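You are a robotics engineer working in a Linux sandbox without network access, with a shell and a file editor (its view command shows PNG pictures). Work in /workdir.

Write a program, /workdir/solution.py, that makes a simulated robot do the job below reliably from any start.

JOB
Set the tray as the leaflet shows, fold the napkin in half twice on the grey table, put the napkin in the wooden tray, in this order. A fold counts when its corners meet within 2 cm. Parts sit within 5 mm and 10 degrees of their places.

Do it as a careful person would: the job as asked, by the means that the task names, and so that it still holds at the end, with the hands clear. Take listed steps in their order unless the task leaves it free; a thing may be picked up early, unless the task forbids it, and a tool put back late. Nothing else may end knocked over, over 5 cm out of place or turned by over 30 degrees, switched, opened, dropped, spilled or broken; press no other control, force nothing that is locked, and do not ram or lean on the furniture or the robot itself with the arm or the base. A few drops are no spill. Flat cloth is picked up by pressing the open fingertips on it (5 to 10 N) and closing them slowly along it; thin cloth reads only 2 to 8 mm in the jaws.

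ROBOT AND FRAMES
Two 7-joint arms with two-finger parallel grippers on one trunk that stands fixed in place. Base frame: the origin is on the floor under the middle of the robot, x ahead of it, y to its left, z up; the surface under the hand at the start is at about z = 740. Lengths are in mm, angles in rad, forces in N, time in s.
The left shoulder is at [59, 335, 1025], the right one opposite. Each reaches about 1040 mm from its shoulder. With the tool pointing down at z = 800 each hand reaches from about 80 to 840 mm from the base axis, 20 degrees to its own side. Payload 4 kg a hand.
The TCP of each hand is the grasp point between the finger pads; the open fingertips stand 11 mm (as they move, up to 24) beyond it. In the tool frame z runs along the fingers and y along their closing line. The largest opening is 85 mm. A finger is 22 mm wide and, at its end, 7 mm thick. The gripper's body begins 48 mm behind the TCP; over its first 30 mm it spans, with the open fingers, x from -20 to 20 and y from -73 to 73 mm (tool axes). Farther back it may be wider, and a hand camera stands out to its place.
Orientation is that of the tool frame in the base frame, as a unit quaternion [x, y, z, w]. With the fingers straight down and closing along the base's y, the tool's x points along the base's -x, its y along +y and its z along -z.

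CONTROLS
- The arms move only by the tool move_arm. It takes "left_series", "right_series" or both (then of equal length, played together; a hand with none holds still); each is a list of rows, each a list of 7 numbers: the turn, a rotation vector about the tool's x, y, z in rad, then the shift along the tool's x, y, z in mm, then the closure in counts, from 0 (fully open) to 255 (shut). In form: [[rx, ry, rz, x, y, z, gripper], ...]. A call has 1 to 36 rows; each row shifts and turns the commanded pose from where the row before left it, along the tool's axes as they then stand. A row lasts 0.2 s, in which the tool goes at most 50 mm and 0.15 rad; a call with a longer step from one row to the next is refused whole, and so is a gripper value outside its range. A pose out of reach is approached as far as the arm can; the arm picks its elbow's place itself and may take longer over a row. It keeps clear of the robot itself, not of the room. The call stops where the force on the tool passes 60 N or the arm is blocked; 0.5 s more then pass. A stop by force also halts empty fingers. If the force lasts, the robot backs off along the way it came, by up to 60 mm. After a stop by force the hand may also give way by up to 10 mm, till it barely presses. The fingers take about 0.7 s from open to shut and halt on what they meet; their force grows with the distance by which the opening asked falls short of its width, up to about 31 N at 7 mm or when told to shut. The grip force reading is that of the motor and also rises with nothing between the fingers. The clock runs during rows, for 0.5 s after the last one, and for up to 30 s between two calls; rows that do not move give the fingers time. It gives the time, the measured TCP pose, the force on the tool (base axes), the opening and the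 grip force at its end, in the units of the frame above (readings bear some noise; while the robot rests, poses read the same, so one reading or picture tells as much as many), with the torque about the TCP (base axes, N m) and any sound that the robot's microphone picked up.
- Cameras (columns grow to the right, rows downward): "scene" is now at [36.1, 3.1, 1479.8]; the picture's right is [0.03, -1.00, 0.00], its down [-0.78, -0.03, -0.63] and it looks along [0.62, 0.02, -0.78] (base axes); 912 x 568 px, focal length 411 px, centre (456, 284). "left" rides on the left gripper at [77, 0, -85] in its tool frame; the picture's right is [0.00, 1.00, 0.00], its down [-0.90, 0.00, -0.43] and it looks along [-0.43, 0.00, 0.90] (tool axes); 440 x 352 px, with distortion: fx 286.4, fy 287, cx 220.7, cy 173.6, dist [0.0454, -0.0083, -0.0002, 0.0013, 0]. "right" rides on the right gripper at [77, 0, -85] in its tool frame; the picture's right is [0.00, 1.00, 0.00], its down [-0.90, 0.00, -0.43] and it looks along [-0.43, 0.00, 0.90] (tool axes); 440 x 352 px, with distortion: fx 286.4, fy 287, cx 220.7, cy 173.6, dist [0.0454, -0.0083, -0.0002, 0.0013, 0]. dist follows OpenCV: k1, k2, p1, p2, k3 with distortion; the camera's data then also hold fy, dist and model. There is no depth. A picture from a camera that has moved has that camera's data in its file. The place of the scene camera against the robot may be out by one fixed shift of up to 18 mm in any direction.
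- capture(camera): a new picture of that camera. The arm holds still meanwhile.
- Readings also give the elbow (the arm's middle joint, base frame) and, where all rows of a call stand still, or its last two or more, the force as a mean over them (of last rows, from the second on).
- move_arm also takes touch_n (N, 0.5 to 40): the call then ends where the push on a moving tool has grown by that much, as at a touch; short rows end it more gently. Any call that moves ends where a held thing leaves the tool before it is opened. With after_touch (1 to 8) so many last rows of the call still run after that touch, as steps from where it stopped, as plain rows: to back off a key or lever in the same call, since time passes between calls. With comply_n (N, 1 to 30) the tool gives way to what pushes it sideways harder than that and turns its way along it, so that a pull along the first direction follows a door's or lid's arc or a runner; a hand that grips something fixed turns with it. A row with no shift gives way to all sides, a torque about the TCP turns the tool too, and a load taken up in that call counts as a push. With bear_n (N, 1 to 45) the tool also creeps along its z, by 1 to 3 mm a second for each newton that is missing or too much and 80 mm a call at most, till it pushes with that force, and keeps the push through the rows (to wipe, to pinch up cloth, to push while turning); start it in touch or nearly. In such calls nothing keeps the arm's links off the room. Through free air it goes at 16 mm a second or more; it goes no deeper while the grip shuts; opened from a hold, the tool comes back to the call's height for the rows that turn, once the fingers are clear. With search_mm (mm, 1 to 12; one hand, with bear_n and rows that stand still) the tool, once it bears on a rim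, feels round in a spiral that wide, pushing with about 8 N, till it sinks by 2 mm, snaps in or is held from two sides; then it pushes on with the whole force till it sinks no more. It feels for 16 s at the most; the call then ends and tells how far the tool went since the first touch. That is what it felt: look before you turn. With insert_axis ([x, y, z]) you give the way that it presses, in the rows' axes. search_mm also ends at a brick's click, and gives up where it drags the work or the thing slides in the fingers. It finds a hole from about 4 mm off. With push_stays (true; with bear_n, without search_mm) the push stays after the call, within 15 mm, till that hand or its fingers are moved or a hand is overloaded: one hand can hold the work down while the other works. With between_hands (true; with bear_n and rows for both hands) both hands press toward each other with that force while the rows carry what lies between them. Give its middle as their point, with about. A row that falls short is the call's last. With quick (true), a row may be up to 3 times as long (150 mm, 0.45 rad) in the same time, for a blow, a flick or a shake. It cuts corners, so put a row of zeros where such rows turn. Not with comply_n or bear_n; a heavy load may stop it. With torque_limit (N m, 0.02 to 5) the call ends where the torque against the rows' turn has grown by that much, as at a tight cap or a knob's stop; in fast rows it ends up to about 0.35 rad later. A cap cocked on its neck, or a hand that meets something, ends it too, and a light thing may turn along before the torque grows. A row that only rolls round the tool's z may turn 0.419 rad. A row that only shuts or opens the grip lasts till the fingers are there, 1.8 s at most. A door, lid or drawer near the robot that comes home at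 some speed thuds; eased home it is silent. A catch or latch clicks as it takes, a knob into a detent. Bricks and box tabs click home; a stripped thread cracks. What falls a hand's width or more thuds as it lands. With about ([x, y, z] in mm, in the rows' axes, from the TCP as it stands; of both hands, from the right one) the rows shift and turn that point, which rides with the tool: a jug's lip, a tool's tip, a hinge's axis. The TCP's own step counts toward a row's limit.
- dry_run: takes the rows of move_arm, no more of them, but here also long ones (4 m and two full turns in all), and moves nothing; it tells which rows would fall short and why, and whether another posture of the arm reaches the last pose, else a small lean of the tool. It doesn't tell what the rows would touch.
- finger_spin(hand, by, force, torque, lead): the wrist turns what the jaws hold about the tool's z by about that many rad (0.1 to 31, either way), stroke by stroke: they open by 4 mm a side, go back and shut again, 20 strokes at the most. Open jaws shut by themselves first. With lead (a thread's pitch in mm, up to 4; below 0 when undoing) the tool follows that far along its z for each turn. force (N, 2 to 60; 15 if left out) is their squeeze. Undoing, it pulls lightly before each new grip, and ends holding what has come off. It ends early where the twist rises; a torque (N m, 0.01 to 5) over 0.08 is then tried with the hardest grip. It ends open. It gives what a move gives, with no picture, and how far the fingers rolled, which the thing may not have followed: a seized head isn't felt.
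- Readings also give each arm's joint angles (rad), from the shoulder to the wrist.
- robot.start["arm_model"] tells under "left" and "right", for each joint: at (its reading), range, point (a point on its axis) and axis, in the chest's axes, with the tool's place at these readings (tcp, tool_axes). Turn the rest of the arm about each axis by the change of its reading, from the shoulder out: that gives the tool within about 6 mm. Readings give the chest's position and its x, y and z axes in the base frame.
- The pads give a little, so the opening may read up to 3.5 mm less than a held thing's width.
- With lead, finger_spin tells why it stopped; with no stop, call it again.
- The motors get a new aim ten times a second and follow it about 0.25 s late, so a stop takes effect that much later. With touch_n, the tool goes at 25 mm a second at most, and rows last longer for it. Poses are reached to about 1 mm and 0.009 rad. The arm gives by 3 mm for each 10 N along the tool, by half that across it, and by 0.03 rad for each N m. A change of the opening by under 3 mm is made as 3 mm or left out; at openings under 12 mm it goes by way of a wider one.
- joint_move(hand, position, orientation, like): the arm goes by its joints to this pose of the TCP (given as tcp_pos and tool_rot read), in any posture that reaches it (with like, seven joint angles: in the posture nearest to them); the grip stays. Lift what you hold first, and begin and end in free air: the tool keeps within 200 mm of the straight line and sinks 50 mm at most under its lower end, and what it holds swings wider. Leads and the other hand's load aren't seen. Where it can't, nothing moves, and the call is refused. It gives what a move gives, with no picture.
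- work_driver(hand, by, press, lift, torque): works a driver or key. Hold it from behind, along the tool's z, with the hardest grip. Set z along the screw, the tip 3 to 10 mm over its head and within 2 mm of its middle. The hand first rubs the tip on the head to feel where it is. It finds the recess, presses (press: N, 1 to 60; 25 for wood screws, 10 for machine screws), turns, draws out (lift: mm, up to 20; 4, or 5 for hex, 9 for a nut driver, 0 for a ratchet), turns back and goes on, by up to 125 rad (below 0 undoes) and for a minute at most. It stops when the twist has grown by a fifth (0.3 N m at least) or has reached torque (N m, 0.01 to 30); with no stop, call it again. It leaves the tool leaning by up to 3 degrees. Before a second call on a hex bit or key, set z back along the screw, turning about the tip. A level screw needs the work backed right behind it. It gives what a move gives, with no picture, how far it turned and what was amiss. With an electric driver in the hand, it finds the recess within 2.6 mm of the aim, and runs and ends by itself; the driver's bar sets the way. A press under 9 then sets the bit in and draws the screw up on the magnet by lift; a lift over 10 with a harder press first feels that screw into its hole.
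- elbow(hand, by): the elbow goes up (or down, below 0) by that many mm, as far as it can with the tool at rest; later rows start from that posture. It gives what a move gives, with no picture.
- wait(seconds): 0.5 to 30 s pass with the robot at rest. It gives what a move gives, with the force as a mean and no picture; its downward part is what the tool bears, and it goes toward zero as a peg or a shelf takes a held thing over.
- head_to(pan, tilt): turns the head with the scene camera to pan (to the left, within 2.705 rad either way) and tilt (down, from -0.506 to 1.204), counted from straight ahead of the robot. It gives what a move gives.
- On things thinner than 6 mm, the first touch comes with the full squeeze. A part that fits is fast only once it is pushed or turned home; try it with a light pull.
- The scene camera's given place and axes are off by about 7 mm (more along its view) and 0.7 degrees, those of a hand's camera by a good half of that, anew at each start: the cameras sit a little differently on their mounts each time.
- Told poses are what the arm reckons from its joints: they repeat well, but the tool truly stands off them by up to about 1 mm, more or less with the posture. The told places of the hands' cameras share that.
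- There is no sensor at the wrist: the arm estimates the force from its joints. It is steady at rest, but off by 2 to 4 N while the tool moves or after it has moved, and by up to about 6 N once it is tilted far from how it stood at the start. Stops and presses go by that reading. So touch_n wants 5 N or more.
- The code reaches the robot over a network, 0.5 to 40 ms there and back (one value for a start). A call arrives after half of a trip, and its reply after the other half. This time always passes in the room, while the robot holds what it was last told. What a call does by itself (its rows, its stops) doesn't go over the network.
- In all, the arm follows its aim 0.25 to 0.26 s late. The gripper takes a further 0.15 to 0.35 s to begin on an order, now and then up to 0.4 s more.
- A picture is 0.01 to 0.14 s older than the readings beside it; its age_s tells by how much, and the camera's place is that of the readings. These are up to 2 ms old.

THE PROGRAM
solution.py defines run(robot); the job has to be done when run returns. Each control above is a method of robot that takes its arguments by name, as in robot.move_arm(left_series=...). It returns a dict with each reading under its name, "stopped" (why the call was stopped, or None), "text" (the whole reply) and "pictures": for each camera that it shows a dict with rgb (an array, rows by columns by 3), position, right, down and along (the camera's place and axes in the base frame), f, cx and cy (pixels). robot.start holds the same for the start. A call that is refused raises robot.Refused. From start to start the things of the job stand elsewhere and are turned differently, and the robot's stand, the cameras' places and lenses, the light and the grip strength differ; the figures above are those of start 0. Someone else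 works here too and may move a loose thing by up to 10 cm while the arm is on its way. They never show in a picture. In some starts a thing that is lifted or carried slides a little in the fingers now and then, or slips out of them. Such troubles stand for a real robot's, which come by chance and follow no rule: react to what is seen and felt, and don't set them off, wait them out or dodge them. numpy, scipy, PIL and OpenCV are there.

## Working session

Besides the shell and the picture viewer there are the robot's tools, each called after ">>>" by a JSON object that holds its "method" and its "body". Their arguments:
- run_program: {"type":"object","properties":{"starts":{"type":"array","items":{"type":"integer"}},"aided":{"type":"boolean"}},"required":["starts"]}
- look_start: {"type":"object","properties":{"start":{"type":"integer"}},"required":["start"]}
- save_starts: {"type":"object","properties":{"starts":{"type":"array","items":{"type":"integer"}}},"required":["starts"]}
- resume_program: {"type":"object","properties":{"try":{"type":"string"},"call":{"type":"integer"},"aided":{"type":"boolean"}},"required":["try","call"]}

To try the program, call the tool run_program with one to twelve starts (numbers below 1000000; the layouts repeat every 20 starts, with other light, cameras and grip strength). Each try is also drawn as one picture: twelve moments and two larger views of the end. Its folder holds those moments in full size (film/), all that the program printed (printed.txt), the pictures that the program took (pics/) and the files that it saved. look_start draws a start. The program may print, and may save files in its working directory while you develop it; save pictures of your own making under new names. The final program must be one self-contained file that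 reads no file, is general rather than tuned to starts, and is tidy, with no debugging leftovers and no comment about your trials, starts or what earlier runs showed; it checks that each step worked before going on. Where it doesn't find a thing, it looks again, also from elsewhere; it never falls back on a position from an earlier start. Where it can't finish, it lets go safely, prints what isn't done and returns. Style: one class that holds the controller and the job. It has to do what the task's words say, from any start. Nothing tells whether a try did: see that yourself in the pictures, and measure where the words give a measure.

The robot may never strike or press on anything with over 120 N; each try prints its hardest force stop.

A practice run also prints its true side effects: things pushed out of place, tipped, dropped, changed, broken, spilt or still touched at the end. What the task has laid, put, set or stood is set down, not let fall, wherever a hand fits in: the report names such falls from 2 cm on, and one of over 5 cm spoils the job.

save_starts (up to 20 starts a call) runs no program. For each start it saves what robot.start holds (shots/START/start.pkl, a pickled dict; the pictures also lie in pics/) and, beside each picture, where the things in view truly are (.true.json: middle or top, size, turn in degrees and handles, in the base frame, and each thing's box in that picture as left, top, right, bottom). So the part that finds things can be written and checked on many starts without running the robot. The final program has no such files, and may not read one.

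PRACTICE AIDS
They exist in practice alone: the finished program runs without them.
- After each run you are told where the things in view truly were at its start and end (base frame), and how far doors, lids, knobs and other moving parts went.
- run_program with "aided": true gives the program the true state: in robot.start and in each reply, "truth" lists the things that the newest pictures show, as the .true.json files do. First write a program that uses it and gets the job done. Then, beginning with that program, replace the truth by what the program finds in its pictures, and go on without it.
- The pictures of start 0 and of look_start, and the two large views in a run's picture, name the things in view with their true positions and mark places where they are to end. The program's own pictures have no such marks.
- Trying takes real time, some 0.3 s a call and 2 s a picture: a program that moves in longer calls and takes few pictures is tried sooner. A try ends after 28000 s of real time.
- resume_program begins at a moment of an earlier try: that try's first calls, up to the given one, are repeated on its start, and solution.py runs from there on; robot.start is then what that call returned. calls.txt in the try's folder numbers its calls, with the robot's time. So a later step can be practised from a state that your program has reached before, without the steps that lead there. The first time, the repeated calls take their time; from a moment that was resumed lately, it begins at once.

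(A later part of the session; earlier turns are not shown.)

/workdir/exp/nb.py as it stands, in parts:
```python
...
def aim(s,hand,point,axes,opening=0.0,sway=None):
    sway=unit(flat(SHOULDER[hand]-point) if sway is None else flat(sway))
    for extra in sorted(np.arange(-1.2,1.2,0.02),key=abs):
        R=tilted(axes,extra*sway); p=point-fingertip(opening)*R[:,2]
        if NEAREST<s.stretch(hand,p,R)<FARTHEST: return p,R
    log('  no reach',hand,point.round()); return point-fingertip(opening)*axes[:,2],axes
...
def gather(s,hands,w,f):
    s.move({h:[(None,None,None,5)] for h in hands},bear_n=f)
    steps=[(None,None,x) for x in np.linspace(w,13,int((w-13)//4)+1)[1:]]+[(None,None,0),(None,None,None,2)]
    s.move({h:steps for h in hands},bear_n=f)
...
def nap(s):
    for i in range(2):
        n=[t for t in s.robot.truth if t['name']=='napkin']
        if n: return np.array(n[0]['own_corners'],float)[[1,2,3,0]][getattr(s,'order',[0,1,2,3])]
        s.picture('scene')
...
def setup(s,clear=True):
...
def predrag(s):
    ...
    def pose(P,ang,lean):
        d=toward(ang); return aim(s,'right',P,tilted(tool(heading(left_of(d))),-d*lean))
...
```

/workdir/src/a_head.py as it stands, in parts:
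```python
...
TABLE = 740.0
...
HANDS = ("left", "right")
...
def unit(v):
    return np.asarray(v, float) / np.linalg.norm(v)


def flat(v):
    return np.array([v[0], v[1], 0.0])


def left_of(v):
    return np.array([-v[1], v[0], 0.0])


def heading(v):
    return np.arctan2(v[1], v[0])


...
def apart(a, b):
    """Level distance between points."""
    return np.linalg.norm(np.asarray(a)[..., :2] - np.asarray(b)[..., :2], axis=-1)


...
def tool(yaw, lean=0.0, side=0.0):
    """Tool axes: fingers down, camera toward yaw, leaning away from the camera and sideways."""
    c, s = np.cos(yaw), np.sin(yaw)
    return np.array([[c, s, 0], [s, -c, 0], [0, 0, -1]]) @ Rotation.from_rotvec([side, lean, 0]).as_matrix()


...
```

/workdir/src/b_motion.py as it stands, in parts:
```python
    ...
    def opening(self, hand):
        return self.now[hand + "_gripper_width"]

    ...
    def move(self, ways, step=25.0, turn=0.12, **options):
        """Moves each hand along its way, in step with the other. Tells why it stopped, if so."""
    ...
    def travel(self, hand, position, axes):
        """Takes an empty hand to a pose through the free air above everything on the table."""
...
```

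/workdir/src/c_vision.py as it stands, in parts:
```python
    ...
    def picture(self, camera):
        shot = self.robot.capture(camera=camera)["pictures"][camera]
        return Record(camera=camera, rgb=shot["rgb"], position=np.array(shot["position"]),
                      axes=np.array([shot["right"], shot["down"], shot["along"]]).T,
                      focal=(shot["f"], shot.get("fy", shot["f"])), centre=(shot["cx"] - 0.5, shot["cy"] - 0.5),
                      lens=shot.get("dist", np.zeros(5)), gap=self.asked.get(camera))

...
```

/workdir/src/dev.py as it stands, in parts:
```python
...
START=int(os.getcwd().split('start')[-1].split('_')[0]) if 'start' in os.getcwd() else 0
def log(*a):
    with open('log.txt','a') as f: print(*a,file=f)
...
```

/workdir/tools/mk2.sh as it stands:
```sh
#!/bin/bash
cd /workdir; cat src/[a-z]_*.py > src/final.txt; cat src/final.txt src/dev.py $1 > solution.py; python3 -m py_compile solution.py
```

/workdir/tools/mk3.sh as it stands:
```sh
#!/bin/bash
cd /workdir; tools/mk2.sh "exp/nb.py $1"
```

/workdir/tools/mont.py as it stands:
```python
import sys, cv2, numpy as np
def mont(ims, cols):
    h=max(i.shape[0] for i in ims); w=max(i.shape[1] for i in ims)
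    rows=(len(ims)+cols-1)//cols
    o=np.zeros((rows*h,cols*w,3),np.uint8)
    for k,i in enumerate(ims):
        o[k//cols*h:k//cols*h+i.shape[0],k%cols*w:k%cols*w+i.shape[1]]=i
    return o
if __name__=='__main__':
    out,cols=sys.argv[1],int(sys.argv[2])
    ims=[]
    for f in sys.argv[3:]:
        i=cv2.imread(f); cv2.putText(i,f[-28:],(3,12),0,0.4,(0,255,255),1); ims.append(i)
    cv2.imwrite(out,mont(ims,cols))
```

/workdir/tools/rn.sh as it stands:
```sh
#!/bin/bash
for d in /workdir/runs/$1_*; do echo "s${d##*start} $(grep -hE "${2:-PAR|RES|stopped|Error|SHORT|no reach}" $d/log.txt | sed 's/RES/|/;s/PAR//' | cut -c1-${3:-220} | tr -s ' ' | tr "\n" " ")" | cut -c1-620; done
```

View /workdir/view/a.png

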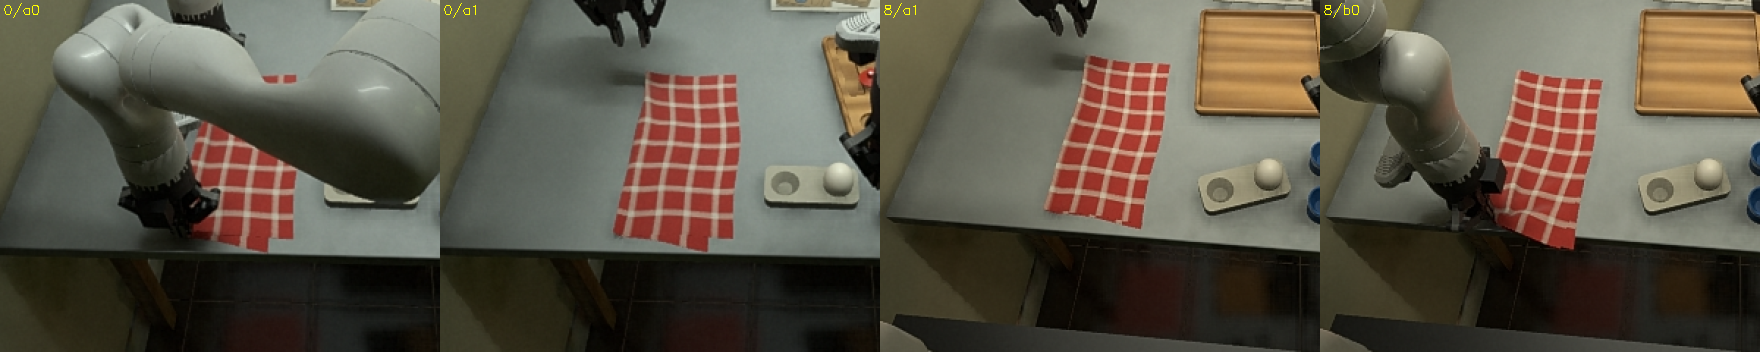

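```bash
cd /workdir && tail -c 900 exp/n2.py; echo; grep -h "RES" runs/03[5-6]_start*/log.txt | cut -c1-200 | head -14
```

```text
'L' else R
            p,R=aim(s,h,P+Z*10,R,w,n)
            if a==0: s.travel(h,p+Z*150,R)
            s.go(h,(p+Z*25,R,w),(p,),(None,None,None,1),step=35); gather(s,[h],w,8); q=s.pose(h)[0]; K1=nap(s); wd=s.opening(h)
            s.go(h,(q+Z*45,),step=15); K2=nap(s); d=lambda K1:a+((K[j]-K1[j])@e-(K1[i]-K[i])@e)/2
            out.append('%d:%.0f/%.0f(w%.0f L%.0f)'%(a,d(K1),d(K2),wd,apart(K[i],K[j])))
            s.go(h,(q+Z*4,),step=15); s.go(h,(None,None,None,3),bear_n=5); s.go(h,*[(None,None,x) for x in np.arange(8,86,6)],bear_n=5); s.go(h,(s.pose(h)[0]+Z*30,))
            K3=nap(s)
            if apart(K3[i],K3[j])<301:
                p,R=aim(s,h,flat(K3[j])-e*30+n*15+Z*(TABLE+10),R,20,n); s.go(h,(p+Z*25,R,20),(p,),step=35); s.go(h,(None,None,None,3),bear_n=5); g=s.pose(h)[0]+e*(305-apart(K3[i],K3[j])); s.go(h,(g,),step=8,bear_n=5); s.go(h,(g+Z*30,))
        log('RES',name,w,*out)

RES f1 w2/3 A [ 12 -21  30] B [ -1 -20   4] ov [50, 17, 31, 34] y 10
RES f1 w5/5 A [  5 -22  32] B [  0 -21   5] ov [45, 15, 27, 31] y 7
RES f2 in [[43, 140, 138], [52, 138, 100]] w0/63 hang [[-48, 271, -12], [-48, 292, -17]] B [-48 281] [  0 -21   5] down 5,-22 -4,279 -4,300 M322 rel 5,-22 -4,279 -4,300 M322 -> 5,-22 -4,279 -4,300 M32
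RES f1 w5/2 A [ 2 -5 -3] B [ 3 -6  2] ov [33, 33, 30, 34] y -1
RES f1 w3/5 A [ 3 -5 -2] B [ 6 -5  1] ov [36, 35, 19, 25] y 11
RES f1 w2/2 A [11  7  0] B [45  4  6] ov [13, 2, -23, 23] y 3
RES f1 w2/4 A [ 27 -23  26] B [  0 -23   5] ov [39, -1, 28, 31] y 1
RES L 36 0:1/3(w2 L304) 3:2/3(w2 L294) -3:-1/4(w3 L286) 6:12/2(w4 L286) -6:-4/-4(w6 L288) 9:9/7(w3 L278) -9:-7/-1(w2 L270) 12:14/14(w0 L276) -12:-9/-13(w2 L280)
```

```bash
cd /workdir && grep -H "RES [RNLF] " runs/03*_start*/log.txt | sed 's/runs\///;s/\/log.txt:RES//;s/(w[0-9]* L[0-9]*)//g' | cut -c1-160
```

```text
036_start113 L 36 0:1/3 3:2/3 -3:-1/4 6:12/2 -6:-4/-4 9:9/7 -9:-7/-1 12:14/14 -12:-9/-13
```

```bash
cd /workdir && grep -HE "RES [RNLF] " runs/*_start*/log.txt | sed 's/runs\///;s/\/log.txt:RES//;s/(w[0-9]* L[0-9]*)//g' | cut -c1-160 | tail -14; ls runs/036* runs/035* -d
```

```text
036_start113 L 36 0:1/3 3:2/3 -3:-1/4 6:12/2 -6:-4/-4 9:9/7 -9:-7/-1 12:14/14 -12:-9/-13
runs/035_start0
runs/035_start1
runs/035_start11
runs/035_start3
runs/035_start4
runs/035_start7
runs/036_start113
runs/036_start13
runs/036_start33
runs/036_start53
runs/036_start73
runs/036_start93
```

```bash
cd /workdir && cat > exp/n3.py <<'E'
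S={0:(45,8,15),7:(45,11,15),14:(52,8,15),17:(38,8,15),19:(45,8,10),13:(60,8,12)}
def main(s):
    w,f,ins=S[START%20]; setup(s); predrag(s); out=[]; first=1
    for a in (0,4,-4,7,-7,2,-2,0,5,-5):
        K=nap(s); r=flat(K[0]+K[3])/2+TABLE*Z; l=flat(K[1]+K[2])/2+TABLE*Z; u=unit(l-r); v=left_of(u); a0=heading(u); L=min(apart(K[0],K[3]),apart(K[1],K[2]))
        P={'right':r+u*ins+v*a,'left':l-u*ins+v*a}; G={h:aim(s,h,P[h]+Z*10,tool(a0),w,u) for h in HANDS}
        if first: s.travel('left',G['left'][0]+Z*150,G['left'][1]); s.travel('right',G['right'][0]+Z*140-Y*110,G['right'][1]); first=0
        s.move({h:[(G[h][0]+Z*30,G[h][1],w),(G[h][0],),(None,None,None,1)] for h in HANDS},step=35); gather(s,HANDS,w,f); s.move({h:[(s.pose(h)[0]+Z*20,)] for h in HANDS}); s.picture('scene'); K=nap(s)
        d=lambda h,i,j:(apart(K[j],P[h])-apart(K[i],P[h]))/2
        out.append('%d:%.0f/%.0f%s'%(a,d('right',3,0),d('left',2,1),'' if L>299 else '(L%d)'%L)+('' if min(s.opening(h) for h in HANDS)>1 else 'x'))
        s.move({h:[(s.pose(h)[0]-Z*15,),(None,None,60),(s.pose(h)[0]+Z*40,)] for h in HANDS})
        for sg in (1,-1):
            K=nap(s); I={'right':0,'left':1} if sg<0 else {'right':3,'left':2}
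            if sg<0 and min(apart(K[0],K[3]),apart(K[1],K[2]))>301 and K[0,1]<s.lane+10: break
            Q={h:flat(K[I[h]])+u*(22 if h=='right' else -22)-v*sg*(90 if sg>0 else 40)+Z*(TABLE+9) for h in HANDS}; g=v*sg*(12 if sg>0 else max(K[0,1]-s.lane+10,15))
            if sg>0: g=v*35
            G={h:aim(s,h,Q[h],tool(a0),20,u) for h in HANDS}; E={h:aim(s,h,Q[h]+g,tool(a0),20,u) for h in HANDS}
            s.move({h:[(G[h][0]+Z*30,G[h][1],20),(G[h][0],)] for h in HANDS},step=35); s.move({h:[(None,None,None,4)] for h in HANDS},bear_n=7)
            s.move({h:[(s.pose(h)[0]+E[h][0]-G[h][0],E[h][1])] for h in HANDS},step=9,bear_n=7); s.move({h:[(s.pose(h)[0]+Z*40,)] for h in HANDS})
    log('RES',w,f,ins,*out)
E
tools/mk3.sh exp/n3.py
```

```text
(no output)
```

>>> {"method": "run_program", "body": {"starts": [0,7,13,14,17,19], "aided": true}}

```text
start 0: the program ran to its end; ended at 355 s after 164 calls; force stops 0; side effects: none; picture: runs/042_start0/film.png
truly, at the start (base frame, mm): breakfast tray middle [717.0, -252.0, 751.0], turned 100.0 degrees; egg cup middle [463.0, -140.0, 758.0], turned 90.0 degrees; boiled egg middle [499.0, 12.0, 772.0], turned 90.0 degrees; egg cup middle [531.0, -153.0, 758.0], turned 90.0 degrees; boiled egg middle [499.0, -62.0, 772.0], turned 90.0 degrees; egg spoon middle [493.0, -227.0, 748.0], turned -84.0 degrees; egg spoon middle [472.0, -289.0, 748.0], turned 102.0 degrees; salt pot middle [469.0, -373.0, 768.0], turned -24.0 degrees; pepper pot middle [415.0, -359.0, 768.0], turned 13.0 degrees; mustard pot middle [536.0, -370.0, 757.0], turned -4.0 degrees; mustard lid middle [480.0, 159.0, 754.0], turned 70.0 degrees; napkin middle [710.0, 268.0, 740.0], its own corners [[528.0, 395.0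, 741.0], [582.0, 97.0, 741.0], [882.0, 146.0, 741.0], [827.0, 444.0, 741.0]], 100% lying open; grey table top [747.0, 34.0, 740.0], turned 90.0 degrees; wooden tray top [731.0, -330.0, 748.0], turned 100.0 degrees; pulp holder middle [499.0, -25.0, 749.0], turned 90.0 degrees
truly, at the end (base frame, mm): breakfast tray middle [717.0, -252.0, 751.0], turned 100.0 degrees; boiled egg middle [705.0, -192.0, 780.0], turned 50.0 degrees; boiled egg middle [499.0, -62.0, 772.0], turned 90.0 degrees; mustard lid middle [695.0, -121.0, 772.0], turned 17.0 degrees; napkin middle [681.0, 231.0, 741.0], its own corners [[512.0, 373.0, 741.0], [540.0, 74.0, 741.0], [839.0, 95.0, 741.0], [815.0, 393.0, 741.0]], 100% lying open

start 7: the program ran to its end; ended at 362 s after 165 calls; force stops 0; side effects: none; picture: runs/042_start7/film.png
truly, at the start (base frame, mm): breakfast tray middle [738.0, -137.0, 751.0], turned -88.0 degrees; egg cup middle [564.0, -81.0, 758.0], turned 61.0 degrees; boiled egg middle [480.0, 39.0, 772.0], turned 93.0 degrees; egg cup middle [471.0, -121.0, 758.0], turned 69.0 degrees; boiled egg middle [484.0, -35.0, 772.0], turned 93.0 degrees; egg spoon middle [493.0, -193.0, 748.0], turned -94.0 degrees; egg spoon middle [516.0, -247.0, 748.0], turned -89.0 degrees; salt pot middle [565.0, -369.0, 768.0], turned -133.0 degrees; pepper pot middle [497.0, -316.0, 768.0], turned 82.0 degrees; mustard pot middle [500.0, -376.0, 757.0], turned -2.0 degrees; mustard lid middle [459.0, 127.0, 754.0], turned -15.0 degrees; napkin middle [716.0, 256.0, 740.0], its own corners [[586.0, 436.0, 741.0], [538.0, 137.0, 741.0], [838.0, 84.0, 741.0], [885.0, 382.0, 741.0]], 100% lying open; grey table top [747.0, 34.0, 740.0], turned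 90.0 degrees; wooden tray top [736.0, -57.0, 748.0], turned -88.0 degrees; pulp holder middle [482.0, 2.0, 749.0], turned 93.0 degrees
truly, at the end (base frame, mm): breakfast tray middle [738.0, -137.0, 751.0], turned -88.0 degrees; egg cup middle [564.0, -81.0, 758.0], turned 61.0 degrees; boiled egg middle [740.0, -200.0, 780.0], turned 46.0 degrees; egg cup middle [471.0, -121.0, 758.0], turned 69.0 degrees; boiled egg middle [484.0, -35.0, 772.0], turned 93.0 degrees; egg spoon middle [493.0, -193.0, 748.0], turned -94.0 degrees; mustard lid middle [742.0, -272.0, 772.0], turned -65.0 degrees; napkin middle [638.0, 276.0, 741.0], its own corners [[452.0, 396.0, 741.0], [516.0, 102.0, 741.0], [812.0, 160.0, 741.0], [751.0, 453.0, 741.0]], 100% lying open; grey table top [747.0, 34.0, 740.0], turned 90.0 degrees

start 13: the program ran to its end; ended at 343 s after 164 calls; force stops 0; side effects: none; picture: runs/042_start13/film.png
truly, at the start (base frame, mm): breakfast tray middle [659.0, -137.0, 751.0], turned -92.0 degrees; egg cup middle [403.0, -153.0, 758.0], turned 93.0 degrees; boiled egg middle [409.0, 40.0, 772.0], turned 85.0 degrees; egg cup middle [490.0, -140.0, 758.0], turned 89.0 degrees; boiled egg middle [403.0, -33.0, 772.0], turned 85.0 degrees; egg spoon middle [460.0, -214.0, 748.0], turned -100.0 degrees; egg spoon middle [458.0, -293.0, 748.0], turned -97.0 degrees; salt pot middle [453.0, -369.0, 768.0], turned -73.0 degrees; pepper pot middle [386.0, -405.0, 768.0], turned -19.0 degrees; mustard pot middle [603.0, -385.0, 757.0], turned -42.0 degrees; mustard lid middle [401.0, 203.0, 754.0], turned -108.0 degrees; napkin middle [605.0, 246.0, 740.0], its own corners [[455.0, 410.0, 741.0], [442.0, 108.0, 741.0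], [745.0, 89.0, 741.0], [758.0, 391.0, 741.0]], 100% lying open; grey table top [697.0, 34.0, 740.0], turned 90.0 degrees; wooden tray top [661.0, -57.0, 748.0], turned -92.0 degrees; pulp holder middle [406.0, 3.0, 749.0], turned 85.0 degrees
truly, at the end (base frame, mm): breakfast tray middle [659.0, -137.0, 751.0], turned -92.0 degrees; egg cup middle [403.0, -153.0, 758.0], turned 93.0 degrees; boiled egg middle [660.0, -200.0, 780.0], turned 38.0 degrees; egg cup middle [490.0, -140.0, 758.0], turned 89.0 degrees; boiled egg middle [403.0, -33.0, 772.0], turned 85.0 degrees; mustard lid middle [657.0, -271.0, 772.0], turned -162.0 degrees; napkin middle [612.0, 246.0, 741.0], its own corners [[449.0, 393.0, 741.0], [464.0, 94.0, 741.0], [767.0, 107.0, 741.0], [752.0, 402.0, 741.0]], 100% lying open; grey table top [697.0, 34.0, 740.0], turned 90.0 degrees

start 14: the program ran to its end; ended at 369 s after 165 calls; force stops 0; side effects: none; picture: runs/042_start14/film.png
truly, at the start (base frame, mm): breakfast tray middle [710.0, -151.0, 751.0], turned -94.0 degrees; egg cup middle [421.0, -44.0, 758.0], turned 157.0 degrees; boiled egg middle [521.0, 31.0, 772.0], turned 84.0 degrees; egg cup middle [506.0, -146.0, 758.0], turned 106.0 degrees; boiled egg middle [513.0, -42.0, 772.0], turned 84.0 degrees; egg spoon middle [471.0, -210.0, 748.0], turned -97.0 degrees; egg spoon middle [495.0, -265.0, 748.0], turned -88.0 degrees; salt pot middle [434.0, -386.0, 768.0], turned 130.0 degrees; pepper pot middle [460.0, -316.0, 768.0], turned 122.0 degrees; mustard pot middle [519.0, -330.0, 757.0], turned 90.0 degrees; mustard lid middle [477.0, 215.0, 754.0], turned -40.0 degrees; napkin middle [686.0, 256.0, 740.0], its own corners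 [[531.0, 415.0, 741.0], [528.0, 112.0, 741.0], [832.0, 104.0, 741.0], [835.0, 406.0, 741.0]], 100% lying open; grey table top [747.0, 34.0, 740.0], turned 90.0 degrees; wooden tray top [716.0, -71.0, 748.0], turned -94.0 degrees; pulp holder middle [517.0, -5.0, 749.0], turned 84.0 degrees
truly, at the end (base frame, mm): breakfast tray middle [710.0, -151.0, 751.0], turned -94.0 degrees; egg cup middle [421.0, -44.0, 758.0], turned 157.0 degrees; boiled egg middle [708.0, -211.0, 780.0], turned 45.0 degrees; boiled egg middle [513.0, -42.0, 772.0], turned 84.0 degrees; mustard lid middle [700.0, -285.0, 772.0], turned -94.0 degrees; napkin middle [637.0, 233.0, 741.0], its own corners [[471.0, 377.0, 741.0], [492.0, 79.0, 741.0], [794.0, 95.0, 741.0], [775.0, 389.0, 741.0]], 100% lying open; wooden tray top [716.0, -71.0, 748.0], turned -94.0 degrees

start 17: the program ran to its end; ended at 360 s after 164 calls; force stops 0; side effects: bt lid broken; picture: runs/042_start17/film.png
truly, at the start (base frame, mm): breakfast tray middle [722.0, -145.0, 751.0], turned -88.0 degrees; egg cup middle [541.0, -78.0, 758.0], turned 63.0 degrees; boiled egg middle [456.0, 61.0, 772.0], turned 94.0 degrees; egg cup middle [485.0, -376.0, 758.0], turned -67.0 degrees; boiled egg middle [460.0, -91.0, 768.0], turned -125.0 degrees; egg spoon middle [511.0, -180.0, 748.0], turned -95.0 degrees; egg spoon middle [528.0, -271.0, 748.0], turned -102.0 degrees; salt pot middle [555.0, -339.0, 768.0], turned 70.0 degrees; pepper pot middle [441.0, -313.0, 768.0], turned 86.0 degrees; mustard pot middle [671.0, -387.0, 757.0], turned 81.0 degrees; mustard lid middle [459.0, 150.0, 754.0], turned -66.0 degrees; napkin middle [691.0, 238.0, 740.0], its own corners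 [[545.0, 406.0, 741.0], [525.0, 104.0, 741.0], [828.0, 78.0, 741.0], [848.0, 379.0, 741.0]], 100% lying open; grey table top [747.0, 34.0, 740.0], turned 90.0 degrees; wooden tray top [719.0, -65.0, 748.0], turned -88.0 degrees; pulp holder middle [458.0, 24.0, 749.0], turned 94.0 degrees
truly, at the end (base frame, mm): breakfast tray middle [722.0, -145.0, 751.0], turned -88.0 degrees; egg cup middle [541.0, -78.0, 758.0], turned 63.0 degrees; boiled egg middle [725.0, -209.0, 780.0], turned 48.0 degrees; boiled egg middle [460.0, -91.0, 768.0], turned -125.0 degrees; egg spoon middle [511.0, -180.0, 748.0], turned -95.0 degrees; mustard lid middle [-7457.0, 6046.0, -60013.0], turned 170.0 degrees; napkin middle [559.0, 248.0, 741.0], its own corners [[415.0, 414.0, 741.0], [395.0, 115.0, 741.0], [697.0, 90.0, 741.0], [717.0, 386.0, 741.0]], 100% lying open; grey table top [747.0, 34.0, 740.0], turned 90.0 degrees

start 19: the program ran to its end; ended at 364 s after 165 calls; force stops 0; side effects: none; picture: runs/042_start19/film.png
truly, at the start (base frame, mm): breakfast tray middle [723.0, -129.0, 751.0], turned -90.0 degrees; egg cup middle [469.0, -70.0, 758.0], turned 69.0 degrees; boiled egg middle [472.0, 190.0, 768.0], turned 94.0 degrees; egg cup middle [554.0, -150.0, 758.0], turned 64.0 degrees; boiled egg middle [552.0, -62.0, 772.0], turned 93.0 degrees; egg spoon middle [475.0, -221.0, 748.0], turned -92.0 degrees; egg spoon middle [649.0, -410.0, 748.0], turned -166.0 degrees; salt pot middle [530.0, -282.0, 768.0], turned 95.0 degrees; pepper pot middle [465.0, -319.0, 768.0], turned -1.0 degrees; mustard pot middle [528.0, -342.0, 757.0], turned 144.0 degrees; mustard lid middle [474.0, 105.0, 754.0], turned 82.0 degrees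; napkin middle [706.0, 262.0, 740.0], its own corners [[578.0, 443.0, 741.0], [528.0, 145.0, 741.0], [827.0, 89.0, 741.0], [877.0, 387.0, 741.0]], 100% lying open; grey table top [747.0, 34.0, 740.0], turned 90.0 degrees; wooden tray top [724.0, -49.0, 748.0], turned -90.0 degrees; pulp holder middle [550.0, -25.0, 749.0], turned 93.0 degrees
truly, at the end (base frame, mm): breakfast tray middle [723.0, -129.0, 751.0], turned -90.0 degrees; egg cup middle [469.0, -70.0, 758.0], turned 69.0 degrees; boiled egg middle [726.0, -191.0, 780.0], turned 43.0 degrees; egg cup middle [554.0, -150.0, 758.0], turned 64.0 degrees; boiled egg middle [552.0, -62.0, 772.0], turned 93.0 degrees; mustard lid middle [727.0, -263.0, 772.0], turned 38.0 degrees; napkin middle [642.0, 215.0, 741.0], its own corners [[484.0, 369.0, 741.0], [489.0, 69.0, 741.0], [791.0, 68.0, 741.0], [787.0, 366.0, 741.0]], 100% lying open; grey table top [747.0, 34.0, 740.0], turned 90.0 degrees
```

```bash
cd /workdir && tools/rn.sh 042 "RES|Error|stopped"
```

```text
s0 | 45 8 15 0:-3/0 4:-3/0 -4:-3/-1 7:-2/-0(L298) -7:-2/-2(L296) 2:-2/1(L294) -2:-3/0 0:-2/1 5:-1/-0(L295) -5:-2/-1 
s13  [69] stopped: row 2 (left hand): the arm was blocked (upper arm on someth [440. 327. 767.] w 20.0 F [-2.7, -4.4, -0.6] | 60 8 12 0:11/-0 4:9/5 -4:-1/1(L297) 7:5/1(L295) -7:-6/-6(L293) 2:-2/0(L295) -2:-3/0(L295) 0:-2/-0(L296) 5:4/4(L297) -5:-7/-0(L294) 
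s14  [97] stopped: row 4 (right hand): the arm was blocked (hand on something [485. 293. 766.] w 20.1 F [0.7, 1.1, 0.6]  [112] stopped: row 2 (right hand): the arm was blocked (hand on the other [491. 287. 774.] w 19.2 F [0.8, -0.9, -0.2]  [126] stopped: row 1 (left hand): the arm was blocked (arm near the other [491. 297. 766.] w 18.9 F [1.5, -1.2, 1.3] | 52 8 15 0:-2/-8 4:-2/3(L295) -4:-1/1(L295) 7:-2/3(L293) -7:-2/-6(L295) 2:5/-3(L296) -2:-5/-4(L297) 0:0/-2(L295) 5:5/5(L296) -5:-2/-7(L269) 
s17  [27] stopped: row 1 (left hand): the arm was blocked (upper arm on someth [428. 351. 767.] w 19.7 F [-0.8, -0.1, 1.6]  [54] stopped: row 3 (left hand): the arm was blocked (upper arm on someth [442. 316. 768.] w 20.4 F [-0.7, 0.8, 0.1]  [68] stopped: row 3 (left hand): the arm was blocked (upper arm on someth [442. 318. 768.] w 19.9 F [-2.5, 1.4, 2.1]  [82] stopped: row 4 (left hand): the arm was blocked (upper arm on someth [436. 311. 767.] w 19.9 F [-0.4, 0.4, 1.4]  [97] stopped: row 1 (left hand): the arm was blocked (upper arm on someth [437. 333. 768.] w 20.4 F [-2.0, -0.5, 1.3]  [136] stopped: row 4 (l
s19  [154] stopped: row 2 (right hand): the arm was blocked (forearm on the oth [504. 298. 767.] w 19.2 F [1.6, 1.0, 1.7] | 45 8 10 0:-1/0 4:-2/1 -4:-2/-0 7:-2/1(L298) -7:-3/-2 2:-1/1(L296) -2:-2/-1(L298) 0:-2/1 5:-1/2(L297) -5:-2/-1(L297) 
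s7 | 45 11 15 0:-2/0 4:-2/0 -4:-2/-0 7:-2/0(L298) -7:-3/-1 2:-3/1(L298) -2:-2/-1(L298) 0:-3/1 5:-2/-0 -5:-4/-1 
```

```bash
cd /workdir && cat src/c_vision.py src/z_tail.py tools/off.py tools/mk2.sh
```

```text
    # ------------------------------------------------------------------ seeing

    def picture(self, camera):
        shot = self.robot.capture(camera=camera)["pictures"][camera]
        return Record(camera=camera, rgb=shot["rgb"], position=np.array(shot["position"]),
                      axes=np.array([shot["right"], shot["down"], shot["along"]]).T,
                      focal=(shot["f"], shot.get("fy", shot["f"])), centre=(shot["cx"] - 0.5, shot["cy"] - 0.5),
                      lens=shot.get("dist", np.zeros(5)), gap=self.asked.get(camera))

    def look(self, hand, target, distance, yaw=0.0, lean=0.3):
        self.travel(hand, *self.viewpoint(hand, target, distance, yaw, lean))
        return self.picture(hand)

    def camera_pose(self, pic):
        mount = self.mount[pic.camera]
        return pic.position + pic.axes @ mount[:3], pic.axes @ Rotation.from_rotvec(mount[3:]).as_matrix()

    def project(self, pic, points):
        """Column and row of the points, and whether they are in view and not behind the fingers."""
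        eye, axes = self.camera_pose(pic)
        local = (points - eye) @ axes
        x, y = np.moveaxis(local[..., :2] / np.maximum(local[..., 2:], 1), -1, 0)
        k1, k2, p1, p2, k3 = pic.lens
        r2 = np.minimum(x * x + y * y, 2)
        radial = 1 + r2 * (k1 + r2 * (k2 + r2 * k3))
        col = pic.focal[0] * (x * radial + 2 * p1 * x * y + p2 * (r2 + 2 * x * x)) + pic.centre[0]
        row = pic.focal[1] * (y * radial + 2 * p2 * x * y + p1 * (r2 + 2 * y * y)) + pic.centre[1]
        rows, cols = pic.rgb.shape[:2]
        seen = (col > 2) & (col < cols - 3) & (row > 2) & (row < rows - 3)
        if pic.gap == OPEN:
            seen &= (row < pic.centre[1] + 35) | (abs(col - pic.centre[0]) < 86)
        elif pic.gap is not None:
            seen &= row < pic.centre[1] + 12
        return col, row, seen

    def overhead(self, pic, low, high):
        """The picture as seen from above between two corners on the table, with edges and hues.

        An edge is a complex number with twice the gradient's angle, and a size of about 1
        wherever the picture has a clear line, be it bright or in shadow.
        """
        eye, axes = self.camera_pose(pic)
        scale = max(pic.focal[0] * axes[2, 2] / (TABLE + 20 - eye[2]), 0.6)
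        x, y = np.meshgrid(*[np.arange(low[i], high[i], 1 / scale) for i in (0, 1)], indexing="ij")
        col, row, seen = self.project(pic, np.stack([x, y, np.full_like(x, TABLE)], -1))
        rgb = cv2.remap(pic.rgb, col.astype(np.float32), row.astype(np.float32), cv2.INTER_LINEAR)
        logs = np.log(cv2.GaussianBlur(rgb / np.float32(self.grey.get(pic.camera, 1)), (0, 0), 0.8) + 12)
        slope = np.gradient(logs, axis=0) + 1j * np.gradient(logs, axis=1)
        power = (abs(slope) ** 2).sum(2) + 1e-9
        usual = cv2.GaussianBlur(power, (0, 0), 3) + power / 2 + 0.03 ** 2
        warm, yellow = logs[..., 0] - logs[..., 1], logs[..., 1] - logs[..., 2]
        hues = {"blue": warm + yellow < -0.35,
                "red": (warm > 0.4) & (yellow < 0.75 * warm),
                "yellow": (yellow > 0.45) & (warm < 0.4),
                "wood": (warm > 0.15) & (warm < 0.6) & (yellow > 0.2),
                "grey": (abs(warm) < 0.25) & (abs(yellow) < 0.4)}
        return Record(rgb=rgb, seen=seen, light=logs.mean(2), warm=warm, yellow=yellow, hues=hues,
                      edge=seen * (slope ** 2).sum(2) / np.sqrt(power * usual),
                      low=np.array(low[:2]), scale=scale, foot=complex(*eye[:2]), height=eye[2] - TABLE)

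    def learn_grey(self, pics, low, high):
        """Takes the colour that prevails on this part of the table as the camera's grey."""
        views = [self.overhead(pic, low, high) for pic in pics]
        pixels = np.vstack([view.rgb[view.seen] for view in views]) + 1.0
        self.grey[pics[0].camera] = np.median(pixels / pixels.mean(1, keepdims=True), axis=0)

    @staticmethod
    def sample(view, layer, at, smooth=False):
        """Values of a layer at table points given as x + iy; zero outside the view."""
        i, j = (at.real - view.low[0]) * view.scale, (at.imag - view.low[1]) * view.scale
        if smooth:
            return map_coordinates(layer, [i, j], order=1)
        i, j = np.rint(i).astype(int), np.rint(j).astype(int)
        rows, cols = layer.shape
        return layer[i.clip(0, rows - 1), j.clip(0, cols - 1)] * ((i >= 0) & (i < rows) & (j >= 0) & (j < cols))

    @staticmethod
    def cast(view, points, poses, base):
        """Where the points of a thing at these poses (x, y, yaw) appear in the view, and their normals."""
        turn = np.exp(1j * poses[:, 2:])
        at = poses[:, :1] + 1j * poses[:, 1:2] + turn * (points[:, 0] + 1j * points[:, 1])
        growth = view.height / (view.height - base - points[:, 2])
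        return view.foot + (at - view.foot) * growth, turn * np.exp(1j * points[:, 3])

    @staticmethod
    def silhouette(view, body, poses, base):
        """Outline points and normals of a round body, as the hull of its circles in the view."""
        radius, height = np.array(body, float).T
        growth = view.height / (view.height - base - height)
        radius = radius * growth
        offset = poses[:, :1] + 1j * poses[:, 1:2] - view.foot + 1e-6
        around = np.exp(1j * np.arange(20) * np.pi / 10)
        outer = (abs(offset)[..., None] * growth * around.real[:, None] + radius).argmax(2)
        normals = [offset / abs(offset) * around]
        points = [view.foot + offset * growth[outer] + normals[0] * radius[outer]]
        if height[-2] - height[-1] > 20:
            share = np.linspace(0.15, 0.85, 5)
            slant = np.arccos(np.clip((radius[-1] - radius[-2]) / abs(offset) / (growth[-2] - growth[-1]), -1, 1))
            for side in (-1, 1):
                normals.append(offset / abs(offset) * np.exp(1j * side * slant) * np.ones(5))
                points.append(view.foot + offset * np.interp(share, (0, 1), growth[-2:])
                              + normals[-1] * np.interp(share, (0, 1), radius[-2:]))
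        return np.hstack(points), np.hstack(normals)

    def match(self, views, kind, poses, base, smooth=False):
        """How well a thing of this kind explains the views at each pose: up to about 0.8."""
        shape = SHAPES[kind]
        edges, hue, weight = np.zeros((3, len(poses)))
        for view in views:
            spots = self.cast(view, shape.spots, poses, base)[0]
            some = self.sample(view, view.seen, spots.mean(1))
            at, normal = self.cast(view, shape.rims, poses[some], base)
            if hasattr(shape, "body"):
                at, normal = map(np.hstack, zip((at, normal), self.silhouette(view, shape.body, poses[some], base)))
            share = self.sample(view, view.seen, at).mean(1)
            edges[some] += (self.sample(view, view.edge, at, smooth) / normal ** 2).real.mean(1)
            hue[some] += share * self.sample(view, view.hues[shape.hue], spots[some]).mean(1)
            weight[some] += share
        return edges / (weight + 0.2) * np.minimum(2 * hue / (weight + 1e-6), 1)

    def best_match(self, views, kind, poses, base=0.0, step=1.0):
        """The thing at the best of these poses, refined, with its score."""
        if not len(poses):
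            return Record(kind=kind, score=0.0)
        scores = [self.match(views, kind, poses[i:i + 20000], base) for i in range(0, len(poses), 20000)]
        pose = poses[np.concatenate(scores).argmax()]
        size = np.linalg.norm(SHAPES[kind].rims[:, :2], axis=1).max(initial=0)
        for fine in (step, step / 3, step / 8):
            shifts = np.arange(-3, 4) * fine
            near = pose + grid(shifts, shifts, shifts / size if size > 30 else [0])
            scores = self.match(views, kind, near, base, smooth=True)
            pose = near[scores.argmax()]
        return Record(kind=kind, at=np.r_[pose[:2], TABLE + base], yaw=pose[2], score=scores.max())

    def search(self, views, kind, places, base=0.0):
        """The best match for a part among these places (x, y)."""
        shape, poses = SHAPES[kind], np.c_[places, np.zeros(len(places))]
        if shape.hue != "grey":
            middle = np.array([[0, 0, shape.spots[0, 2], 0]])
            spread = np.ones((3, 3) if kind == "spoon" else (25, 25))
            poses = poses[sum(self.sample(view, cv2.dilate(np.uint8(view.hues[shape.hue] & view.seen), spread),
                                          self.cast(view, middle, poses, base)[0][:, 0]) for view in views) > 0]
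        if kind == "spoon":
            poses = (poses[:, None] + grid([0], [0], np.arange(0, 2 * np.pi, 0.07))).reshape(-1, 3)
        return self.best_match(views, kind, poses, base)

    @staticmethod
    def front_edge(views):
        """The x at which the dark floor gives way to the table."""
        xs = np.arange(150, 520, 0.5)
        rises = []
        for view in views:
            at = xs[:, None] + 1j * np.arange(-350, 350, 10)
            rise = np.gradient(BreakfastJob.sample(view, view.light, at, smooth=True), axis=0)
            whole = cv2.erode(np.uint8(view.seen), np.ones((7, 7)), borderValue=0)
            rises.append(rise * BreakfastJob.sample(view, whole, at))
        return xs[np.hstack(rises).sum(1).argmax()]

    def run(self):
        try:
            self.find_things()
            self.set_tray()
        except RuntimeError as trouble:
            print("Not done:", trouble)


def run(robot):
    BreakfastJob(robot).run()
import sys,glob,pickle,types; sys.path.insert(0,'/workdir/tools')
exec(''.join(open(f).read() for f in sorted(glob.glob('/workdir/src/[a-z]_*.py'))))
from mont import mont
def job():
    return BreakfastJob(types.SimpleNamespace(start={}))
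def loadp(j,f,mount=None):
    k=pickle.load(open(f,'rb')); c=k['camera']; j.robot.capture=lambda camera:{'pictures':{c:k['pic']}}
    if c in j.asked: j.asked[c]=k['gap']
    j.mount[c]=k['mount'] if mount is None else mount
    if k['grey'] is not None: j.grey[c]=k['grey']
    return j.picture(c),k['truth']
KN={'egg cup':'cup','boiled egg':'egg','egg spoon':'spoon','salt pot':'shaker','pepper pot':'shaker','mustard pot':'mustard','mustard lid':'lid','breakfast tray':'tray','pulp holder':'holder'}
#!/bin/bash
cd /workdir; cat src/[a-z]_*.py > src/final.txt; cat src/final.txt src/dev.py $1 > solution.py; python3 -m py_compile solution.py
```

```bash
cd /workdir && sed -n 1,215p src/d_tray.py
```

```text
    # ------------------------------------------------------------------ finding the tray

    def on_tray(self, x, y, height=RECESS_FLOOR):
        along = toward(self.tray.yaw)
        return self.tray.at + np.multiply.outer(x, along) + np.multiply.outer(y, left_of(along)) \
            + np.multiply.outer(height, Z)

    def off_tray(self, places):
        """How far these places lie outside the tray's outline; negative inside."""
        local = (places[..., :2] - self.tray.at[:2]) @ [1, 1j] * np.exp(-1j * self.tray.yaw)
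        return np.maximum(abs(local.real) - 190, abs(local.imag) - 115)

    def recess_edges(self, pic, reach):
        """For each recess point that shows: the nearest rim in the picture, its normal and a weight."""
        x, y, height, normal = RECESSES.T[..., None]
        steps = np.arange(-reach, reach + 0.1, 0.25)
        col, row, seen = self.project(pic, self.on_tray(x + steps * np.cos(normal), y + steps * np.sin(normal), height))
        logs = cv2.GaussianBlur(np.log(pic.rgb / np.float32(self.grey[pic.camera]) + 7), (0, 0), 0.7)
        red, green, blue = (map_coordinates(logs[..., i], [row, col], order=1) for i in range(3))
        rise = 4 * np.gradient(red + green, axis=1) / 2
        index, each = rise.argmax(1), np.arange(len(rise))
        wood = ((red - green > 0.12) & (red - green < 0.75) & (green - blue > 0.1)).all(1)
        good = seen.all(1) & wood & (index > 0) & (index < len(steps) - 1) & (rise[each, index] > 0.04)
        ends = [np.hstack(self.project(pic, self.on_tray(x - s * np.sin(normal), y + s * np.cos(normal), height))[:2])
                for s in (-1, 1)]
        across = (ends[1] - ends[0]) @ [[0, 1], [-1, 0]]
        across *= (np.minimum(rise[each, index] / 0.12, 1) / np.linalg.norm(across, axis=1))[:, None]
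        return good, np.c_[col[each, index], row[each, index]][good], across[good]

    def fit_tray(self, pics, calibrate=False):
        """Fits the tray's pose, and on demand the camera's mount, to the rims of the recesses."""
        camera = pics[0].camera
        first = np.r_[self.tray.at[:2], self.tray.yaw]
        leeway = np.array([10, 10, 0.03, 4, 4, 4, 0.005, 0.005, 0.005])

        def misfit(values, edges):
            self.tray.at, self.tray.yaw = np.r_[values[:2], TABLE], values[2]
            if calibrate:
                self.mount[camera] = values[3:].copy()
            points = self.on_tray(*RECESSES.T[:3])
            gaps = [((np.transpose(self.project(pic, points[good])[:2]) - pixels) * across).sum(1)
                    for pic, (good, pixels, across) in zip(pics, edges)]
            drift = np.r_[values[:3] - first, values[3:]] / leeway[:len(values)]
            return np.concatenate(gaps + [np.repeat(drift / 2, 12 if calibrate else 1)])

        values = np.r_[first, self.mount[camera]] if calibrate else first
        for reach in (8, 6, 4, 3, 2) if calibrate else (4, 3, 2):
            edges = [self.recess_edges(pic, reach) for pic in pics]
            values = least_squares(misfit, values, args=(edges,), loss="soft_l1", f_scale=0.5,
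                                   x_scale=leeway[:len(values)]).x
            gaps = misfit(values, edges)
        return (abs(gaps) < 1).sum()

    def spot_tray(self):
        """Finds the table's edge and the tray roughly with the head's camera."""
        for pan in (0.0, -0.3, 0.3):
            self.now = self.robot.head_to(pan=pan, tilt=0.95)
            pic = self.picture("scene")
            self.front = self.front_edge([self.overhead(pic, (140, -400), (540, 400))])
            self.learn_grey([pic], (self.front + 20, -350), (self.front + 130, 400))
            view = self.overhead(pic, (self.front, -650), (self.front + 650, 450))
            poses = grid(self.front + np.arange(130, 480, 6), np.arange(-400, 200, 6), np.arange(0, 2 * np.pi, 0.05))
            wood = cv2.blur(np.float32(view.hues["wood"]), (100, 100))
            poses = poses[self.sample(view, wood, poses[:, :2] @ [1, 1j]) > 0.7]
            self.tray = self.best_match([view], "tray", poses, step=2)
            if self.tray.score > 0.15:
                return
        raise RuntimeError("the tray was not found")

    def close_in_on_tray(self, spread):
        """Finds the tray, and which way round it lies, in the right hand's picture of all of it."""
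        pic = self.look("right", self.tray.at, 400, lean=0.44)
        view = self.overhead(pic, self.tray.at - 250 - spread, self.tray.at + 250 + spread)
        shifts, turns = np.arange(-spread, spread, 3), np.arange(-spread, spread, 6) / 400
        poses = np.r_[self.tray.at[:2], self.tray.yaw] + grid(shifts, shifts, np.r_[turns, turns + np.pi])
        tray = self.best_match([view], "tray", poses)
        if tray.score < 0.15:
            raise RuntimeError("the tray was not found from close by")
        self.tray = tray

    def calibrate_on_tray(self):
        """Measures the tray, and how the right camera sits on its hand, from several sides."""
        self.close_in_on_tray(45)
        pics = [self.look("right", self.on_tray(x, y, INSERT_TOP), distance, yaw, lean)
                for x, y, distance, yaw, lean in ((100, -50, 210, 0, 0.2), (150, 0, 230, 1.4, 0.2),
                                                  (100, 0, 230, 2.8, 0), (50, 0, 230, -1.4, 0.2),
                                                  (100, 50, 210, 0, 0.2))]
        if self.fit_tray(pics, calibrate=True) < 200:
            raise RuntimeError("the tray's recesses could not be measured")

    # ------------------------------------------------------------------ finding the parts

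    def survey(self):
        """Views of the table's front part, each place from more than one side."""
        stations = ((250, -380), (80, -380), (80, -230), (80, -80), (80, 70), (80, 220), (250, 130), (250, -20))
        pics = [self.look("right", np.array([self.front + x, y, TABLE]), 330) for x, y in stations]
        self.learn_grey(pics, (self.front + 30, -350), (self.front + 150, 200))
        return [self.overhead(pic, (self.front - 70, -560), (self.front + 480, 450)) for pic in pics]

    @staticmethod
    def discs(things):
        """Rows of x, y, radius and top for these things as obstacles."""
        return np.array([[*(thing.at + x * toward(thing.yaw))[:2], radius, thing.at[2] + SHAPES[thing.kind].height]
                         for thing in things for x, radius in SHAPES[thing.kind].discs]).reshape(-1, 4)

    def vacant(self, places, others):
        """Those of the places (x, y) that none of the other things stands on."""
        discs = self.discs(others)
        return places[(apart(places[:, None], discs) > discs[:, 2] + 5).all(1)]

    def table_places(self):
        places = grid(self.front + np.arange(-4, 400, 2), np.arange(-480, 380, 2))
        return places[self.off_tray(places) > 5]

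    def find_parts(self):
        """Finds every loose part and the egg holder; tells salt from pepper by the lighter body."""
        views = []
        for _ in range(2):
            views += self.survey()
            self.parts = []
            for kind, count in PART_COUNTS.items():
                for _ in range(count):
                    part = self.search(views, kind, self.vacant(self.table_places(), self.parts))
                    if part.score > GOOD_MATCH[kind]:
                        self.parts.append(part)
            if len(self.parts) == sum(PART_COUNTS.values()):
                break
        else:
            raise RuntimeError("not all parts of the tray were found")
        self.front = self.front_edge(views)
        turns = np.arange(0, 2 * np.pi, 0.04)
        poses = [np.c_[egg.at[0] + 37 * np.cos(turns), egg.at[1] + 37 * np.sin(turns), turns]
                 for egg in self.of_kind("egg")]
        holder = self.best_match(views, "holder", np.vstack(poses))
        if holder.score > 0.2:
            self.holder = holder
            for egg in self.of_kind("egg"):
                egg.at[2] += HOLDER_SEAT * (apart(egg.at, holder.at) < 45)
        for shaker in self.of_kind("shaker"):
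            pic = self.look("right", shaker.at + 25 * Z, 250, lean=-0.2)
            views.append(self.overhead(pic, shaker.at - 90, shaker.at + 90))
        self.parts.sort(key=lambda part: self.body_light(views, part) if part.kind == "shaker" else 0)

    def of_kind(self, kind):
        return [part for part in self.parts if part.kind == kind]

    def body_light(self, views, shaker):
        """Brightness of a shaker's body against the table round it, in the views from the side."""
        lights, weights = [], []
        for view in views:
            pose = np.array([[*shaker.at[:2], np.angle(view.foot - complex(*shaker.at[:2]))]])
            body = self.cast(view, grid([14], [-4, 0, 4], [20, 26, 32], [0]), pose, 0)[0]
            table = self.cast(view, circles((34, 0)), pose, 0)[0]
            table = table[self.sample(view, view.seen, table)]
            if self.sample(view, view.seen, body).all():
                lights.append(np.median(self.sample(view, view.light, body))
                              - np.percentile(self.sample(view, view.light, table), 60))
                weights.append((abs(view.foot - complex(*shaker.at[:2])) / view.height) ** 3)
        return np.average(lights, weights=weights)

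    def sight(self, part, radius):
        """Looks for the part in the right camera's picture within radius of its place."""
        view = self.overhead(self.picture("right"), part.at - radius - 90, part.at + radius + 90)
        shifts = np.arange(-radius, radius + 1, 1.5)
        others = [other for other in self.parts if other is not part and apart(other.at, part.at) > 15]
        places = self.vacant(part.at[:2] + grid(shifts, shifts), others)
        return self.search([view], part.kind, places, part.at[2] - TABLE)

    def seek(self, part):
        """Looks again for a part that is not where it was: first round there, then everywhere."""
        others = [other for other in self.parts if other is not part]
        for everywhere in (False, True):
            places = self.vacant(self.table_places(), others)
            if everywhere:
                views = self.survey()
            else:
                places = places[apart(places, part.at) < 140]
                views = [self.overhead(self.look("right", part.at, 330, yaw, lean), part.at - 230, part.at + 230)
                         for yaw, lean in ((-0.7, 0.44), (0.7, 0.1))]
            found = self.search(views, part.kind, places)
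            if found.score > GOOD_MATCH[part.kind]:
                part.at, part.yaw = found.at, found.yaw
                return
        raise RuntimeError(f"the {part.kind} is lost")

    # ------------------------------------------------------------------ setting the tray

    @staticmethod
    def clearance(position, axes, opening, discs):
        """Room between the hand at this pose and the obstacles."""
        tip, gap = fingertip(opening), opening / 2
        half = np.vstack([grid([-11, 0, 11], [gap, gap + 7], [tip]),
                          grid([-11, 0, 11], [gap, gap + 12], [tip - 12, tip - 25, tip - 38]),
                          grid([-16, 0, 16], [gap + 15, gap + 30], [tip - 46]),
                          grid([-20, 20], [0, 25, 50, 70], [-48]),
                          grid([-55, 67, 100], [0, 18], [-78])])
        points = position + np.vstack([half, half * [1, -1, 1]]) @ axes.T
        room = np.maximum(apart(points[:, None], discs) - discs[:, 2], points[:, 2:] - discs[:, 3])
        return room.min(initial=50)

    @staticmethod
    def grasp_pose(kind, at, yaw, axes):
        """The TCP's place for holding a part that stands at this pose."""
        shape = SHAPES[kind]
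        point = at + getattr(shape, "offset", 0) * toward(yaw) + (shape.tips + 8 + 7 * abs(axes[2, 0])) * Z
        return point - (fingertip(shape.width) - 8) * axes[:, 2]

    def plan_grasp(self, part, goal, goal_yaw):
        """Tool axes for taking the part and for setting it down, with room round the fingers.

        Both lean alike about the closing line, so that the part arrives upright.
        """
        others = [other for other in self.parts if other is not part]
        around = self.discs(others + [self.holder] * (self.holder is not None and part.kind != "egg"))
        rim = self.on_tray(*box(0, 0, 364, 214, TRAY_RIM, 14, 0).T[:3])
```

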